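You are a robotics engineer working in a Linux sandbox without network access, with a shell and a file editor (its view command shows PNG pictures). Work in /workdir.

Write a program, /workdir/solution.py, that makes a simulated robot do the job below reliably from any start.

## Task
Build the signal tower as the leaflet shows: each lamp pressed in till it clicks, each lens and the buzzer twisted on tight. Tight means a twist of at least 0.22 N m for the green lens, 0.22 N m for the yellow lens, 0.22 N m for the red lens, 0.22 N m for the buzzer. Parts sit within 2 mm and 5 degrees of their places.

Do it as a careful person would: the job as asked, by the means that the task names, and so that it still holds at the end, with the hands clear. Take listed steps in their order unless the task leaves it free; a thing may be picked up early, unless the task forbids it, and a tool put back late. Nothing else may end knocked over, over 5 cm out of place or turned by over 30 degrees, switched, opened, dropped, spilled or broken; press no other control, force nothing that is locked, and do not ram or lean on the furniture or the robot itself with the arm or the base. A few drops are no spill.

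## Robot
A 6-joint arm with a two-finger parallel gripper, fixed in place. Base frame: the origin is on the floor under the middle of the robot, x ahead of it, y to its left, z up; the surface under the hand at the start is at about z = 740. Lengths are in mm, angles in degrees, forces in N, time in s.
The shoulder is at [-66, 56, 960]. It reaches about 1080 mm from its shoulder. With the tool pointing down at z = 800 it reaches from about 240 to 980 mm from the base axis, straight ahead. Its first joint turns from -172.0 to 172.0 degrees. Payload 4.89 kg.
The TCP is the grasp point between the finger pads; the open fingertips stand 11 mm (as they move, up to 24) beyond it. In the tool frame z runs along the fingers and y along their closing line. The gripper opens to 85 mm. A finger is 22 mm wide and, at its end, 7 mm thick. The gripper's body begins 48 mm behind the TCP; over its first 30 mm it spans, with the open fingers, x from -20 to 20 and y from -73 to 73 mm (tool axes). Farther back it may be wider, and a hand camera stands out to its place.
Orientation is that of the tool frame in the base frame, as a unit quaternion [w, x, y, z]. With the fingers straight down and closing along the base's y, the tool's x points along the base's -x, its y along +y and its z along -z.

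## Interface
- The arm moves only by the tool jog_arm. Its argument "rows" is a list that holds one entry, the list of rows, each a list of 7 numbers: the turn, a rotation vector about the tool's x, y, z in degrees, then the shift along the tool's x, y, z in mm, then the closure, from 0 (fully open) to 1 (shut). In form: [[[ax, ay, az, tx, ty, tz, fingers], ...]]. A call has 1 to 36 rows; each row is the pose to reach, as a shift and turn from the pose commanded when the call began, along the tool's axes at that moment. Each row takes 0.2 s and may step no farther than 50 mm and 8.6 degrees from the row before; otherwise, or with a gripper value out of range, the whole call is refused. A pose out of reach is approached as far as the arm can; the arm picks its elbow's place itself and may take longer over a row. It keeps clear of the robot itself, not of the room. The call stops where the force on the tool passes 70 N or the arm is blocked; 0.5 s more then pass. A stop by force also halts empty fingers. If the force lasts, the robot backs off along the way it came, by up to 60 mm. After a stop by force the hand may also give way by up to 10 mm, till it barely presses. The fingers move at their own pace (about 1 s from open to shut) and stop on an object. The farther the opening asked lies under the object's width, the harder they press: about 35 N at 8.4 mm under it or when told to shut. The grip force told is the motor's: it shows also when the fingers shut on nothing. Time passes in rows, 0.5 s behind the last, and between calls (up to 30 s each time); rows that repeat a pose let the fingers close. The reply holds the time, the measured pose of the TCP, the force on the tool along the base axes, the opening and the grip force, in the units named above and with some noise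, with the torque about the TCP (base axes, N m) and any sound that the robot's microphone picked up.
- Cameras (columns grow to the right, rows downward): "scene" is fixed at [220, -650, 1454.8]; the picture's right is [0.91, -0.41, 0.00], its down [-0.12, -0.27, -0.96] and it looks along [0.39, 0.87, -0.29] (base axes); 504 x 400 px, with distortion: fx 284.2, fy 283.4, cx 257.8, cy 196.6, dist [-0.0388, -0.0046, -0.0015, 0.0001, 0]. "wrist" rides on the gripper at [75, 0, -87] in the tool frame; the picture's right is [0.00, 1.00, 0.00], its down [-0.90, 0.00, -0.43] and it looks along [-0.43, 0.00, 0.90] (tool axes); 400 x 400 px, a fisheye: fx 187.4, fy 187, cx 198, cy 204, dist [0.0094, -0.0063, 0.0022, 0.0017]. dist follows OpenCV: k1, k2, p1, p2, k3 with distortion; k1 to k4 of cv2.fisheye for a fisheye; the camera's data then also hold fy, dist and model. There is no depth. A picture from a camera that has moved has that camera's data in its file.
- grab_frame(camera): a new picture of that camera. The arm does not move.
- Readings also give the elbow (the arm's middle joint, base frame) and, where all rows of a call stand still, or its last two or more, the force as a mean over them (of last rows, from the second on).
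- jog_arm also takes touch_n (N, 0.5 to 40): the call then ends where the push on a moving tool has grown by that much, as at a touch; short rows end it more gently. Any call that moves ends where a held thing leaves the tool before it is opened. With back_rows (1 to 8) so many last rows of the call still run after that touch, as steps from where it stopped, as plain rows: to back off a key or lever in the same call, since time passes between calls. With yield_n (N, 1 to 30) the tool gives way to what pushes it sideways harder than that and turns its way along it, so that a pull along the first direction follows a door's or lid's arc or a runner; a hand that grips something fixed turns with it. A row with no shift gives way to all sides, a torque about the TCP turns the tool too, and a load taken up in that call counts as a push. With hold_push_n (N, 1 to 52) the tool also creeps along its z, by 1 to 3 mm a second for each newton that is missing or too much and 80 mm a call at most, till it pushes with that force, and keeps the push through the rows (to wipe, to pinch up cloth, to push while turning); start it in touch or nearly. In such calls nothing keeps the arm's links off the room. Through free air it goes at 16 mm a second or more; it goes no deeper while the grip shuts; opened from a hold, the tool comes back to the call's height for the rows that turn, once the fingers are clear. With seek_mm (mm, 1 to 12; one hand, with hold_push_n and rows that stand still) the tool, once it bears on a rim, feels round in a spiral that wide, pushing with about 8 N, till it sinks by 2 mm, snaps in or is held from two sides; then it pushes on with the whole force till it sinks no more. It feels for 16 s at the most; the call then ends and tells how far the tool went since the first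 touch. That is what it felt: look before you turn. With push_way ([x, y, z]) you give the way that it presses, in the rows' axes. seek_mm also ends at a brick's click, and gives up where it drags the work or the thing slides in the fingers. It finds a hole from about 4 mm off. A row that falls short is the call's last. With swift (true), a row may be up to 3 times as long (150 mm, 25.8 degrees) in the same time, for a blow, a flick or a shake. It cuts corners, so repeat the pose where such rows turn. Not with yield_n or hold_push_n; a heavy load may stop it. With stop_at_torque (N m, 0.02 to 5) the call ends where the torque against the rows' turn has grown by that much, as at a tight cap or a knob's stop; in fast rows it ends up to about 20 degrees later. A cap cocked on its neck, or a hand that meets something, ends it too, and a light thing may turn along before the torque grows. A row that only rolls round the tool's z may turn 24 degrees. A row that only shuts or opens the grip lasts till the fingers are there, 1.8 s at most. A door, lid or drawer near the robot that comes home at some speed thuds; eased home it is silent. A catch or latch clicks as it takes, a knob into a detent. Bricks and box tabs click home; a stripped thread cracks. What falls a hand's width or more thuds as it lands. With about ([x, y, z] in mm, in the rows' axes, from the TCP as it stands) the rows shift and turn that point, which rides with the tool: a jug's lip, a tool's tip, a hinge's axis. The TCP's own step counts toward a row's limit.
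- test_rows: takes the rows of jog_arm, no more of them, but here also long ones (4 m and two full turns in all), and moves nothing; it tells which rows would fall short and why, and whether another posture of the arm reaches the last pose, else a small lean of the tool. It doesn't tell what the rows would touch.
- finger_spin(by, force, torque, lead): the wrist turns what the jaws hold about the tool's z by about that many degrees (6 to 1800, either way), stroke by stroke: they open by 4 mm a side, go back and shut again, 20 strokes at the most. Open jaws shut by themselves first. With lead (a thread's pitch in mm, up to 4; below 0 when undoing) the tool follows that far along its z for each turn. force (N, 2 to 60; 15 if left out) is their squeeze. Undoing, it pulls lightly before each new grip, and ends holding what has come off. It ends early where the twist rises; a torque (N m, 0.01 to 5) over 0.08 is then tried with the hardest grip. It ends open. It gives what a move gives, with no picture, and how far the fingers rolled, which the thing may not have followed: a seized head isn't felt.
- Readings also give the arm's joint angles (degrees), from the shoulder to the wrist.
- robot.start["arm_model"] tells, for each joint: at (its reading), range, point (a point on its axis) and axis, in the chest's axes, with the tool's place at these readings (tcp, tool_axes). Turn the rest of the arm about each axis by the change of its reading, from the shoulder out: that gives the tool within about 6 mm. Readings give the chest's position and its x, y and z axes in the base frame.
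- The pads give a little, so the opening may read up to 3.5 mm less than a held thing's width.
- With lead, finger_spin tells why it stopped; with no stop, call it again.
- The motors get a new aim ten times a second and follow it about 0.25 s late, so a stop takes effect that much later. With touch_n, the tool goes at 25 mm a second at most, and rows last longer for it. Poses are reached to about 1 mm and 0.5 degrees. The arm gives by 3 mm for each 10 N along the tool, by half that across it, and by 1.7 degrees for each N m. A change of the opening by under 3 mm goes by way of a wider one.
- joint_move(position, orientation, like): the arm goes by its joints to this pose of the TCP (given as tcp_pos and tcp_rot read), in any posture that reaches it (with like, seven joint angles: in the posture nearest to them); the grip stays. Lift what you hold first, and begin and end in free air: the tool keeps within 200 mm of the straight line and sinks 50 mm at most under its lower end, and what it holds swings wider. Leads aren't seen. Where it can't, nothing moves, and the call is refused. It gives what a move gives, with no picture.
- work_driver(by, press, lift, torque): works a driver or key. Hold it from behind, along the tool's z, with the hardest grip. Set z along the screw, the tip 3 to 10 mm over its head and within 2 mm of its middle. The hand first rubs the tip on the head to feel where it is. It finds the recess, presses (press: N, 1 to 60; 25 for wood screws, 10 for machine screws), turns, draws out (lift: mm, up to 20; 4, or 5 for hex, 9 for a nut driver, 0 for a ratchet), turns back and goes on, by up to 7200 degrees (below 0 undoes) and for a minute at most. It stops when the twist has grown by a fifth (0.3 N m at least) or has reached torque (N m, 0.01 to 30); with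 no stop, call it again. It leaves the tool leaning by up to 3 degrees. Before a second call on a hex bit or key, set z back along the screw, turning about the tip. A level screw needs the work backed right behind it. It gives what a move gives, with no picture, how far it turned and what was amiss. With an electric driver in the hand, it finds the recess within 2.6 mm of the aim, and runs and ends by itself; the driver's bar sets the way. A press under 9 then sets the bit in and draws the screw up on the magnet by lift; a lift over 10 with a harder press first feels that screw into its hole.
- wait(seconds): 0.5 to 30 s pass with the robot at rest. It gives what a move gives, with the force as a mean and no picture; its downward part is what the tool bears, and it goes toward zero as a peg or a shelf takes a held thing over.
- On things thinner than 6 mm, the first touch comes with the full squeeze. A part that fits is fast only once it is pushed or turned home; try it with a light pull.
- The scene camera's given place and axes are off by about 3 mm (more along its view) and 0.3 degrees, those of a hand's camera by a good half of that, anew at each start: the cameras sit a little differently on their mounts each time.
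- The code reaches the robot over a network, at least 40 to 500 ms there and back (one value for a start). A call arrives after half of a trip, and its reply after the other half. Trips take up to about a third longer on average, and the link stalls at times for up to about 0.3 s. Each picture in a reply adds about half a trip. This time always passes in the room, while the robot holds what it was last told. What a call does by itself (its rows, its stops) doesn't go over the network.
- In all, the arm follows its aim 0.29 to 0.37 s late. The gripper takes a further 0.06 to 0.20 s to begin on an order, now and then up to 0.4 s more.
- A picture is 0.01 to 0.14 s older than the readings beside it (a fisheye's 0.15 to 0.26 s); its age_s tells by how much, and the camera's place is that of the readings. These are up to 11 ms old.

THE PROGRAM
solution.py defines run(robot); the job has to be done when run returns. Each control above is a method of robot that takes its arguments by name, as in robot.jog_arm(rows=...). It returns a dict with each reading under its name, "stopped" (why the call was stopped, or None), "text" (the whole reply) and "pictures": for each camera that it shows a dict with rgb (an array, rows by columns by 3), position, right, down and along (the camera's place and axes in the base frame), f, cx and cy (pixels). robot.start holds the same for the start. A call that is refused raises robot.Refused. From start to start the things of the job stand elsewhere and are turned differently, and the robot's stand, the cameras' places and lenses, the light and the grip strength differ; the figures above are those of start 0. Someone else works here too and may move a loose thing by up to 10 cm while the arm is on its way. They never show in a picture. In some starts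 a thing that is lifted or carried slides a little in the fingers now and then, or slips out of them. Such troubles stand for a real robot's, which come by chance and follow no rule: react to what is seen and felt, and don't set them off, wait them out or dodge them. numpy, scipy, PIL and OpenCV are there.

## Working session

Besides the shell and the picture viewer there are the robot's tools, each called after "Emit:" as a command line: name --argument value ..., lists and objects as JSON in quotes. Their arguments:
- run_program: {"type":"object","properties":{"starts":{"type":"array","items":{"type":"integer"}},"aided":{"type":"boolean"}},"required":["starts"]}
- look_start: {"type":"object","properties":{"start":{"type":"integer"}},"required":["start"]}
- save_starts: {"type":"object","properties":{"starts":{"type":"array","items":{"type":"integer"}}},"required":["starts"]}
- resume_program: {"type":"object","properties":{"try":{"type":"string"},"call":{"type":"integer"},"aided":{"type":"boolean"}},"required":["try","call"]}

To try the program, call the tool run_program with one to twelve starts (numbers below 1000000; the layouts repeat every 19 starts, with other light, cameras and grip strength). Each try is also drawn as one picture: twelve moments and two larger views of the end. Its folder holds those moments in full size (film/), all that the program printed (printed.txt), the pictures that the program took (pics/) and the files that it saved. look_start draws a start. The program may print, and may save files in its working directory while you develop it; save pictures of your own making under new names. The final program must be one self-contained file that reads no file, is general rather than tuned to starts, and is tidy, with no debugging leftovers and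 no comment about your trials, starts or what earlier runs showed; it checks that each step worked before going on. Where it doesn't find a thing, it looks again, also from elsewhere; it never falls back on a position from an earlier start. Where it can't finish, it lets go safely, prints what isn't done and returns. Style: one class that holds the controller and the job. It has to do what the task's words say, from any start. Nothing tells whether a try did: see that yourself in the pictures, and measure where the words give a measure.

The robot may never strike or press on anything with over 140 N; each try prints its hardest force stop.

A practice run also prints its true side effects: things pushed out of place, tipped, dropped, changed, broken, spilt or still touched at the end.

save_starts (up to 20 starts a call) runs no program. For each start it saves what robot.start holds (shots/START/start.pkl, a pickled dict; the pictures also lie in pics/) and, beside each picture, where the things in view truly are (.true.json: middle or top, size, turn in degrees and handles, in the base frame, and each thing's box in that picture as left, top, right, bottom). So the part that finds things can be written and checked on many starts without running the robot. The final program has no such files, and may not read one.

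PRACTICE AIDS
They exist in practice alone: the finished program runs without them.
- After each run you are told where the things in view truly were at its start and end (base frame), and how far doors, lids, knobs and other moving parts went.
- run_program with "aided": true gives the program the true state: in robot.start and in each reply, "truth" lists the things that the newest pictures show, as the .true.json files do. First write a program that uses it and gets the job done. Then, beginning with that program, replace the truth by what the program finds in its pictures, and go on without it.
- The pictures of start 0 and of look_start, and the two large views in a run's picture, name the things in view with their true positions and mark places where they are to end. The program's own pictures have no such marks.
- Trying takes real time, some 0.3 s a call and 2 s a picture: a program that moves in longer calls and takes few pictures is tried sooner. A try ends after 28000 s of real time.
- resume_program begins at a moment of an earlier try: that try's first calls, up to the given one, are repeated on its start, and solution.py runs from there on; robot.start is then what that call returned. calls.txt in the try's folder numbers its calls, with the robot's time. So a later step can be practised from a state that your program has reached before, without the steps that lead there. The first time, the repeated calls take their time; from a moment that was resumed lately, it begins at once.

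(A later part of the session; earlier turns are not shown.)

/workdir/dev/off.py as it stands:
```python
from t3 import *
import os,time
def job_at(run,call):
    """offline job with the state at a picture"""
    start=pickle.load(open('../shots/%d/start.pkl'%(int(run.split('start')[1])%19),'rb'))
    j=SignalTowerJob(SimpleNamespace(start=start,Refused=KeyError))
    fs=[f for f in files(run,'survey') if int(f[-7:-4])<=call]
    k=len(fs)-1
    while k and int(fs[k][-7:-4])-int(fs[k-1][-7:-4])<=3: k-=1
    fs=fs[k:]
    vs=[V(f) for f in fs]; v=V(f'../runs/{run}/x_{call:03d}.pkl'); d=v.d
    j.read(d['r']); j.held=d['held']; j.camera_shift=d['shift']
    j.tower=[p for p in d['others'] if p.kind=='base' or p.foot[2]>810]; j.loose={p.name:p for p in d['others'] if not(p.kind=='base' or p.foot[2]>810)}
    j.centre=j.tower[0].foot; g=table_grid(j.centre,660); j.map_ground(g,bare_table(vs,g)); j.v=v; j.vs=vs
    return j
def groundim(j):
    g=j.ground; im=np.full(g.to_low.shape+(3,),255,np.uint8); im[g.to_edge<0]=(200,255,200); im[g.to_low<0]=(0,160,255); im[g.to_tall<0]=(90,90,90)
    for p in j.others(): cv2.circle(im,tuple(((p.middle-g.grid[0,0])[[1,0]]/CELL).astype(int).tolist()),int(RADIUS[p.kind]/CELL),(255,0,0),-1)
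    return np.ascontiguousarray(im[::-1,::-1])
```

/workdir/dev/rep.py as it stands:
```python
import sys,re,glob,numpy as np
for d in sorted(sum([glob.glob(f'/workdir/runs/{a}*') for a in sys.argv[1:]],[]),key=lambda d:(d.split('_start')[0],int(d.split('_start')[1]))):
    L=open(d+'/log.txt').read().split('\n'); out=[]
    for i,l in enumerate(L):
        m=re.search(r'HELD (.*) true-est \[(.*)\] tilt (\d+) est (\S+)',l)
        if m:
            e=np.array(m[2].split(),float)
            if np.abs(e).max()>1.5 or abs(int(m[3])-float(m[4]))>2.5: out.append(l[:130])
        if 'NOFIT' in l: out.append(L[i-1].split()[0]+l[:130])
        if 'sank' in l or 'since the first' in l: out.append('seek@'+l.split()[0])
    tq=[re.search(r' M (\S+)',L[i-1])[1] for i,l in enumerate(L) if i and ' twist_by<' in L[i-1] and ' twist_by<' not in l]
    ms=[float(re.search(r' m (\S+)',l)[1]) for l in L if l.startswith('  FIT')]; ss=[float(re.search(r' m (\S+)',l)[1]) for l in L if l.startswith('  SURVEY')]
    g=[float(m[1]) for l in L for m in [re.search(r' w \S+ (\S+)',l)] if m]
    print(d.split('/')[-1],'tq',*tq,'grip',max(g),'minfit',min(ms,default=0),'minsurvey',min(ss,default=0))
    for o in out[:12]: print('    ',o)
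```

Emit:
run_program --starts '[380010,380011,380012,380013,380014,380015,380016,380017,380018,570005]'

```text
start 380010: the program ran to its end; ended at 391 s after 187 calls; force stops 0; side effects: none; picture: runs/044_start380010/film.png
truly, at the start (base frame, mm): green lamp middle [687.0, 325.0, 758.0], turned 69.0 degrees; green lens middle [535.0, 341.0, 769.0], turned -100.0 degrees; yellow lamp middle [634.0, 543.0, 758.0], turned 59.0 degrees; yellow lens middle [518.0, 452.0, 769.0], turned -110.0 degrees; red lamp middle [735.0, 337.0, 758.0], turned -165.0 degrees; red lens middle [710.0, 187.0, 769.0], turned 26.0 degrees; buzzer middle [467.0, 208.0, 754.0], turned 44.0 degrees
truly, at the end (base frame, mm): green lens middle [628.0, 385.0, 844.0], turned -127.0 degrees; yellow lens middle [628.0, 385.0, 892.0], turned -145.0 degrees; red lens middle [628.0, 385.0, 941.0], turned 19.0 degrees; buzzer middle [628.0, 385.0, 974.0], turned 12.0 degrees; signal tower leaflet middle [887.0, 385.0, 873.0], turned -90.0 degrees
The signal tower is built.

start 380011: the program ran to its end; ended at 407 s after 208 calls; force stops 0; side effects: none; picture: runs/044_start380011/film.png
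truly, at the start (base frame, mm): green lamp middle [712.0, 313.0, 758.0], turned 179.0 degrees; green lens middle [524.0, 564.0, 769.0], turned 80.0 degrees; yellow lamp middle [702.0, 609.0, 758.0], turned -82.0 degrees; yellow lens middle [709.0, 530.0, 769.0], turned 106.0 degrees; red lamp middle [534.0, 395.0, 758.0], turned -105.0 degrees; red lens middle [590.0, 280.0, 769.0], turned 94.0 degrees; buzzer middle [598.0, 430.0, 754.0], turned -4.0 degrees
truly, at the end (base frame, mm): green lens middle [678.0, 435.0, 844.0], turned 40.0 degrees; yellow lens middle [678.0, 435.0, 892.0], turned 86.0 degrees; red lens middle [678.0, 435.0, 941.0], turned 77.0 degrees; buzzer middle [678.0, 435.0, 974.0], turned -33.0 degrees; signal tower leaflet middle [925.0, 320.0, 873.0], turned -89.0 degrees
The signal tower is built.

start 380012: the program ran to its end; ended at 441 s after 213 calls; force stops 0; side effects: none; picture: runs/044_start380012/film.png
truly, at the start (base frame, mm): green lamp middle [437.0, 560.0, 758.0], turned 89.0 degrees; green lens middle [574.0, 687.0, 769.0], turned 34.0 degrees; yellow lamp middle [281.0, 553.0, 758.0], turned 144.0 degrees; yellow lens middle [207.0, 620.0, 769.0], turned 95.0 degrees; red lamp middle [465.0, 656.0, 758.0], turned -151.0 degrees; red lens middle [521.0, 859.0, 769.0], turned 75.0 degrees; buzzer middle [329.0, 782.0, 754.0], turned 87.0 degrees
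truly, at the end (base frame, mm): green lens middle [415.0, 738.0, 844.0], turned 20.0 degrees; yellow lens middle [415.0, 738.0, 892.0], turned 43.0 degrees; red lens middle [415.0, 738.0, 941.0], turned 72.0 degrees; buzzer middle [415.0, 738.0, 974.0], turned 25.0 degrees; signal tower leaflet middle [246.0, 913.0, 873.0], turned 44.0 degrees
The signal tower is built.

start 380013: the program ran to its end; ended at 539 s after 221 calls; force stops 0; side effects: none; picture: runs/044_start380013/film.png
truly, at the start (base frame, mm): green lamp middle [680.0, 816.0, 758.0], turned 174.0 degrees; green lens middle [576.0, 269.0, 769.0], turned -180.0 degrees; yellow lamp middle [464.0, 528.0, 758.0], turned -176.0 degrees; yellow lens middle [683.0, 368.0, 769.0], turned 51.0 degrees; red lamp middle [712.0, 604.0, 758.0], turned 161.0 degrees; red lens middle [559.0, 555.0, 769.0], turned 130.0 degrees; buzzer middle [613.0, 465.0, 754.0], turned 12.0 degrees
truly, at the end (base frame, mm): green lens middle [678.0, 535.0, 844.0], turned 154.0 degrees; yellow lens middle [678.0, 535.0, 892.0], turned 36.0 degrees; red lens middle [678.0, 535.0, 941.0], turned 98.0 degrees; buzzer middle [678.0, 535.0, 974.0], turned -12.0 degrees; signal tower leaflet middle [896.0, 471.0, 873.0], turned -89.0 degrees
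The signal tower is built.

start 380014: the program ran to its end; ended at 349 s after 176 calls; force stops 0; side effects: none; picture: runs/044_start380014/film.png
truly, at the start (base frame, mm): green lamp middle [586.0, -307.0, 758.0], turned 75.0 degrees; green lens middle [648.0, -227.0, 769.0], turned 56.0 degrees; yellow lamp middle [779.0, -244.0, 758.0], turned -114.0 degrees; yellow lens middle [878.0, -175.0, 769.0], turned -88.0 degrees; red lamp middle [585.0, -134.0, 758.0], turned -88.0 degrees; red lens middle [816.0, -330.0, 769.0], turned 135.0 degrees; buzzer middle [661.0, -407.0, 754.0], turned -165.0 degrees
truly, at the end (base frame, mm): green lens middle [716.0, -313.0, 844.0], turned 27.0 degrees; yellow lens middle [716.0, -313.0, 892.0], turned -127.0 degrees; red lens middle [716.0, -313.0, 941.0], turned 128.0 degrees; buzzer middle [716.0, -313.0, 974.0], turned -151.0 degrees; signal tower leaflet middle [915.0, -457.0, 873.0], turned -138.0 degrees
The signal tower is built.

start 380015: the program ran to its end; ended at 486 s after 227 calls; force stops 0; side effects: none; picture: runs/044_start380015/film.png
truly, at the start (base frame, mm): green lamp middle [225.0, -560.0, 758.0], turned -38.0 degrees; green lens middle [315.0, -508.0, 769.0], turned 74.0 degrees; yellow lamp middle [218.0, -788.0, 758.0], turned -2.0 degrees; yellow lens middle [143.0, -555.0, 769.0], turned -7.0 degrees; red lamp middle [523.0, -636.0, 758.0], turned -168.0 degrees; red lens middle [360.0, -728.0, 769.0], turned 144.0 degrees; buzzer middle [140.0, -700.0, 754.0], turned -47.0 degrees; dirty element middle [-205.0, -608.0, 754.0], turned 0.0 degrees; baffle nut middle [-325.0, -668.0, 831.0], turned -180.0 degrees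; filter bowl middle [-325.0, -668.0, 826.0], turned 180.0 degrees; bowl guard middle [-325.0, -668.0, 814.0], turned 180.0 degrees; new element middle [-325.0, -668.0, 808.0], turned 0.0 degrees
truly, at the end (base frame, mm): green lens middle [235.0, -678.0, 844.0], turned 37.0 degrees; yellow lens middle [235.0, -678.0, 892.0], turned -32.0 degrees; red lens middle [235.0, -678.0, 941.0], turned -165.0 degrees; buzzer middle [235.0, -678.0, 974.0], turned -34.0 degrees; signal tower leaflet middle [235.0, -937.0, 873.0], turned 180.0 degrees
Setback: the red lens has slid in the fingers.
The signal tower is built.

start 380016: the program ran to its end; ended at 415 s after 199 calls; force stops 0; side effects: none; picture: runs/044_start380016/film.png
truly, at the start (base frame, mm): green lamp middle [469.0, 409.0, 758.0], turned -21.0 degrees; green lens middle [575.0, 332.0, 769.0], turned 59.0 degrees; yellow lamp middle [654.0, 298.0, 758.0], turned -48.0 degrees; yellow lens middle [462.0, 324.0, 769.0], turned 27.0 degrees; red lamp middle [493.0, 756.0, 758.0], turned -3.0 degrees; red lens middle [528.0, 411.0, 769.0], turned -92.0 degrees; buzzer middle [647.0, 661.0, 754.0], turned 139.0 degrees
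truly, at the end (base frame, mm): green lens middle [628.0, 435.0, 844.0], turned -1.0 degrees; yellow lens middle [628.0, 435.0, 892.0], turned 1.0 degrees; red lens middle [628.0, 435.0, 941.0], turned -121.0 degrees; buzzer middle [628.0, 435.0, 974.0], turned 104.0 degrees; signal tower leaflet middle [803.0, 332.0, 873.0], turned -85.0 degrees
The signal tower is built.

start 380017: the program ran to its end; ended at 391 s after 202 calls; force stops 0; side effects: none; picture: runs/044_start380017/film.png
truly, at the start (base frame, mm): green lamp middle [631.0, -319.0, 758.0], turned 148.0 degrees; green lens middle [663.0, -246.0, 769.0], turned -171.0 degrees; yellow lamp middle [569.0, -206.0, 758.0], turned -139.0 degrees; yellow lens middle [474.0, -17.0, 769.0], turned -37.0 degrees; red lamp middle [602.0, 100.0, 758.0], turned 49.0 degrees; red lens middle [445.0, 111.0, 769.0], turned -33.0 degrees; buzzer middle [548.0, -290.0, 754.0], turned 177.0 degrees; signal tower leaflet middle [838.0, -199.0, 873.0], turned -91.0 degrees; dirty element middle [558.0, -555.0, 754.0], turned 90.0 degrees
truly, at the end (base frame, mm): green lens middle [628.0, -115.0, 844.0], turned 174.0 degrees; yellow lens middle [628.0, -115.0, 892.0], turned -70.0 degrees; red lens middle [628.0, -115.0, 941.0], turned -86.0 degrees; buzzer middle [628.0, -115.0, 974.0], turned 172.0 degrees; signal tower leaflet middle [838.0, -199.0, 873.0], turned -91.0 degrees
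The signal tower is built.

start 380018: the program ran to its end; ended at 443 s after 196 calls; force stops 0; side effects: none; picture: runs/044_start380018/film.png
truly, at the start (base frame, mm): green lamp middle [635.0, 331.0, 758.0], turned 115.0 degrees; green lens middle [523.0, 315.0, 769.0], turned -172.0 degrees; yellow lamp middle [511.0, 534.0, 758.0], turned -7.0 degrees; yellow lens middle [461.0, 612.0, 769.0], turned 63.0 degrees; red lamp middle [667.0, 666.0, 758.0], turned -45.0 degrees; red lens middle [580.0, 206.0, 769.0], turned -12.0 degrees; buzzer middle [665.0, 548.0, 754.0], turned 143.0 degrees
truly, at the end (base frame, mm): green lens middle [628.0, 435.0, 844.0], turned 165.0 degrees; yellow lens middle [628.0, 435.0, 892.0], turned 19.0 degrees; red lens middle [628.0, 435.0, 941.0], turned -21.0 degrees; buzzer middle [628.0, 435.0, 974.0], turned 115.0 degrees; signal tower leaflet middle [837.0, 514.0, 873.0], turned -87.0 degrees
The signal tower is built.

start 570005: the program ran to its end; ended at 442 s after 203 calls; force stops 0; side effects: none; picture: runs/044_start570005/film.png
truly, at the start (base frame, mm): green lamp middle [666.0, 477.0, 758.0], turned 168.0 degrees; green lens middle [691.0, 305.0, 769.0], turned -170.0 degrees; yellow lamp middle [520.0, 639.0, 758.0], turned -178.0 degrees; yellow lens middle [583.0, 761.0, 769.0], turned -85.0 degrees; red lamp middle [788.0, 627.0, 758.0], turned 46.0 degrees; red lens middle [751.0, 459.0, 769.0], turned 106.0 degrees; buzzer middle [527.0, 526.0, 754.0], turned 151.0 degrees; dirty element middle [658.0, 95.0, 754.0], turned 90.0 degrees; baffle nut middle [718.0, -25.0, 831.0], turned -90.0 degrees; filter bowl middle [718.0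, -25.0, 826.0], turned -90.0 degrees; bowl guard middle [718.0, -25.0, 814.0], turned -90.0 degrees
truly, at the end (base frame, mm): green lens middle [728.0, 535.0, 844.0], turned 177.0 degrees; yellow lens middle [728.0, 535.0, 892.0], turned -131.0 degrees; red lens middle [728.0, 535.0, 941.0], turned 56.0 degrees; buzzer middle [728.0, 535.0, 974.0], turned 117.0 degrees; signal tower leaflet middle [981.0, 548.0, 873.0], turned -90.0 degrees
Setback: the yellow lens isn't where it should be.
The signal tower is built.
```

View /workdir/runs/044_start380015/film.png

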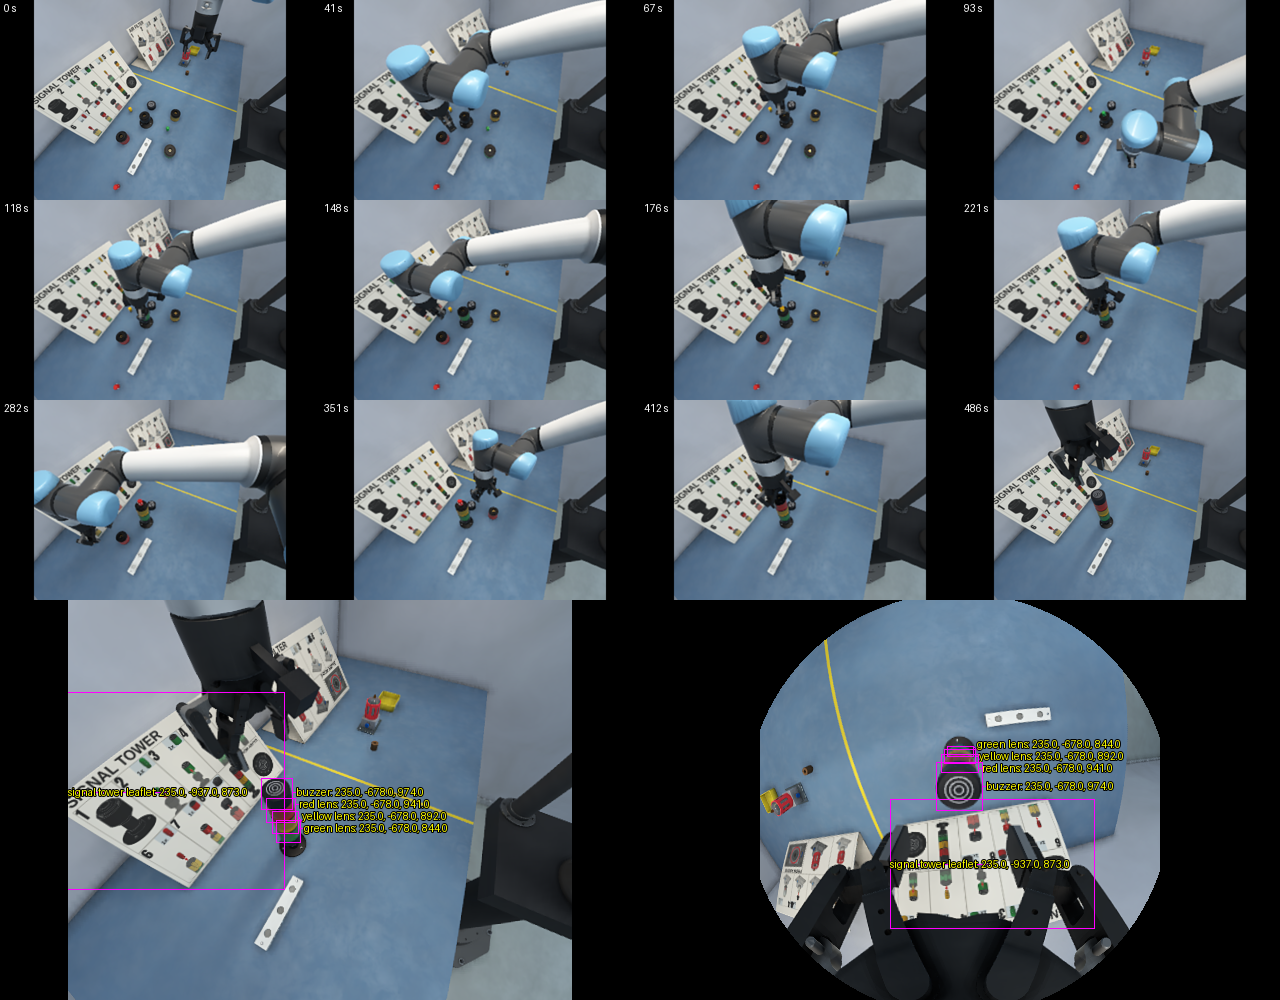

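```bash
cd /workdir; cmp solution.py dev/final_v5.py && cmp solution.py runs/044_start570005/solution.py && cmp solution.py runs/043_start380000/solution.py && echo same; wc -l solution.py; grep -nE "open\(|pickle|truth|print\(|^import|^from|^class " solution.py; grep -ciE "\b(trial|debug|earlier run|start [0-9])" solution.py; cat runs/04[34]_*/printed.txt | sort | uniq -c; pgrep -f dry.py; cd dev; python3 rep.py 019 020 027 036 042 | grep -oE "tq( [0-9.]+)+" | tr ' ' '\n' | grep -E "^[0-9]" | sort -n | sed -n '1p;$p;$='
```

```text
same
1258 solution.py
5:from collections import Counter
6:from contextlib import suppress
7:from itertools import product, takewhile
8:from types import SimpleNamespace
10:import cv2
11:import numpy as np
12:from scipy import ndimage
13:from scipy.spatial.transform import Rotation
488:class SignalTowerJob:
1244:        print("Not done: " + ", ".join(self.remaining()) if self.remaining() else "The signal tower is built.")
1252:                print(f"Setback: {trouble}.")
0
      1 Setback: the buzzer isn't where it should be.
      1 Setback: the green lens isn't where it should be.
      1 Setback: the red lens has slid in the fingers.
      1 Setback: the yellow lens isn't where it should be.
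     20 The signal tower is built.
0.35
0.79
80
```

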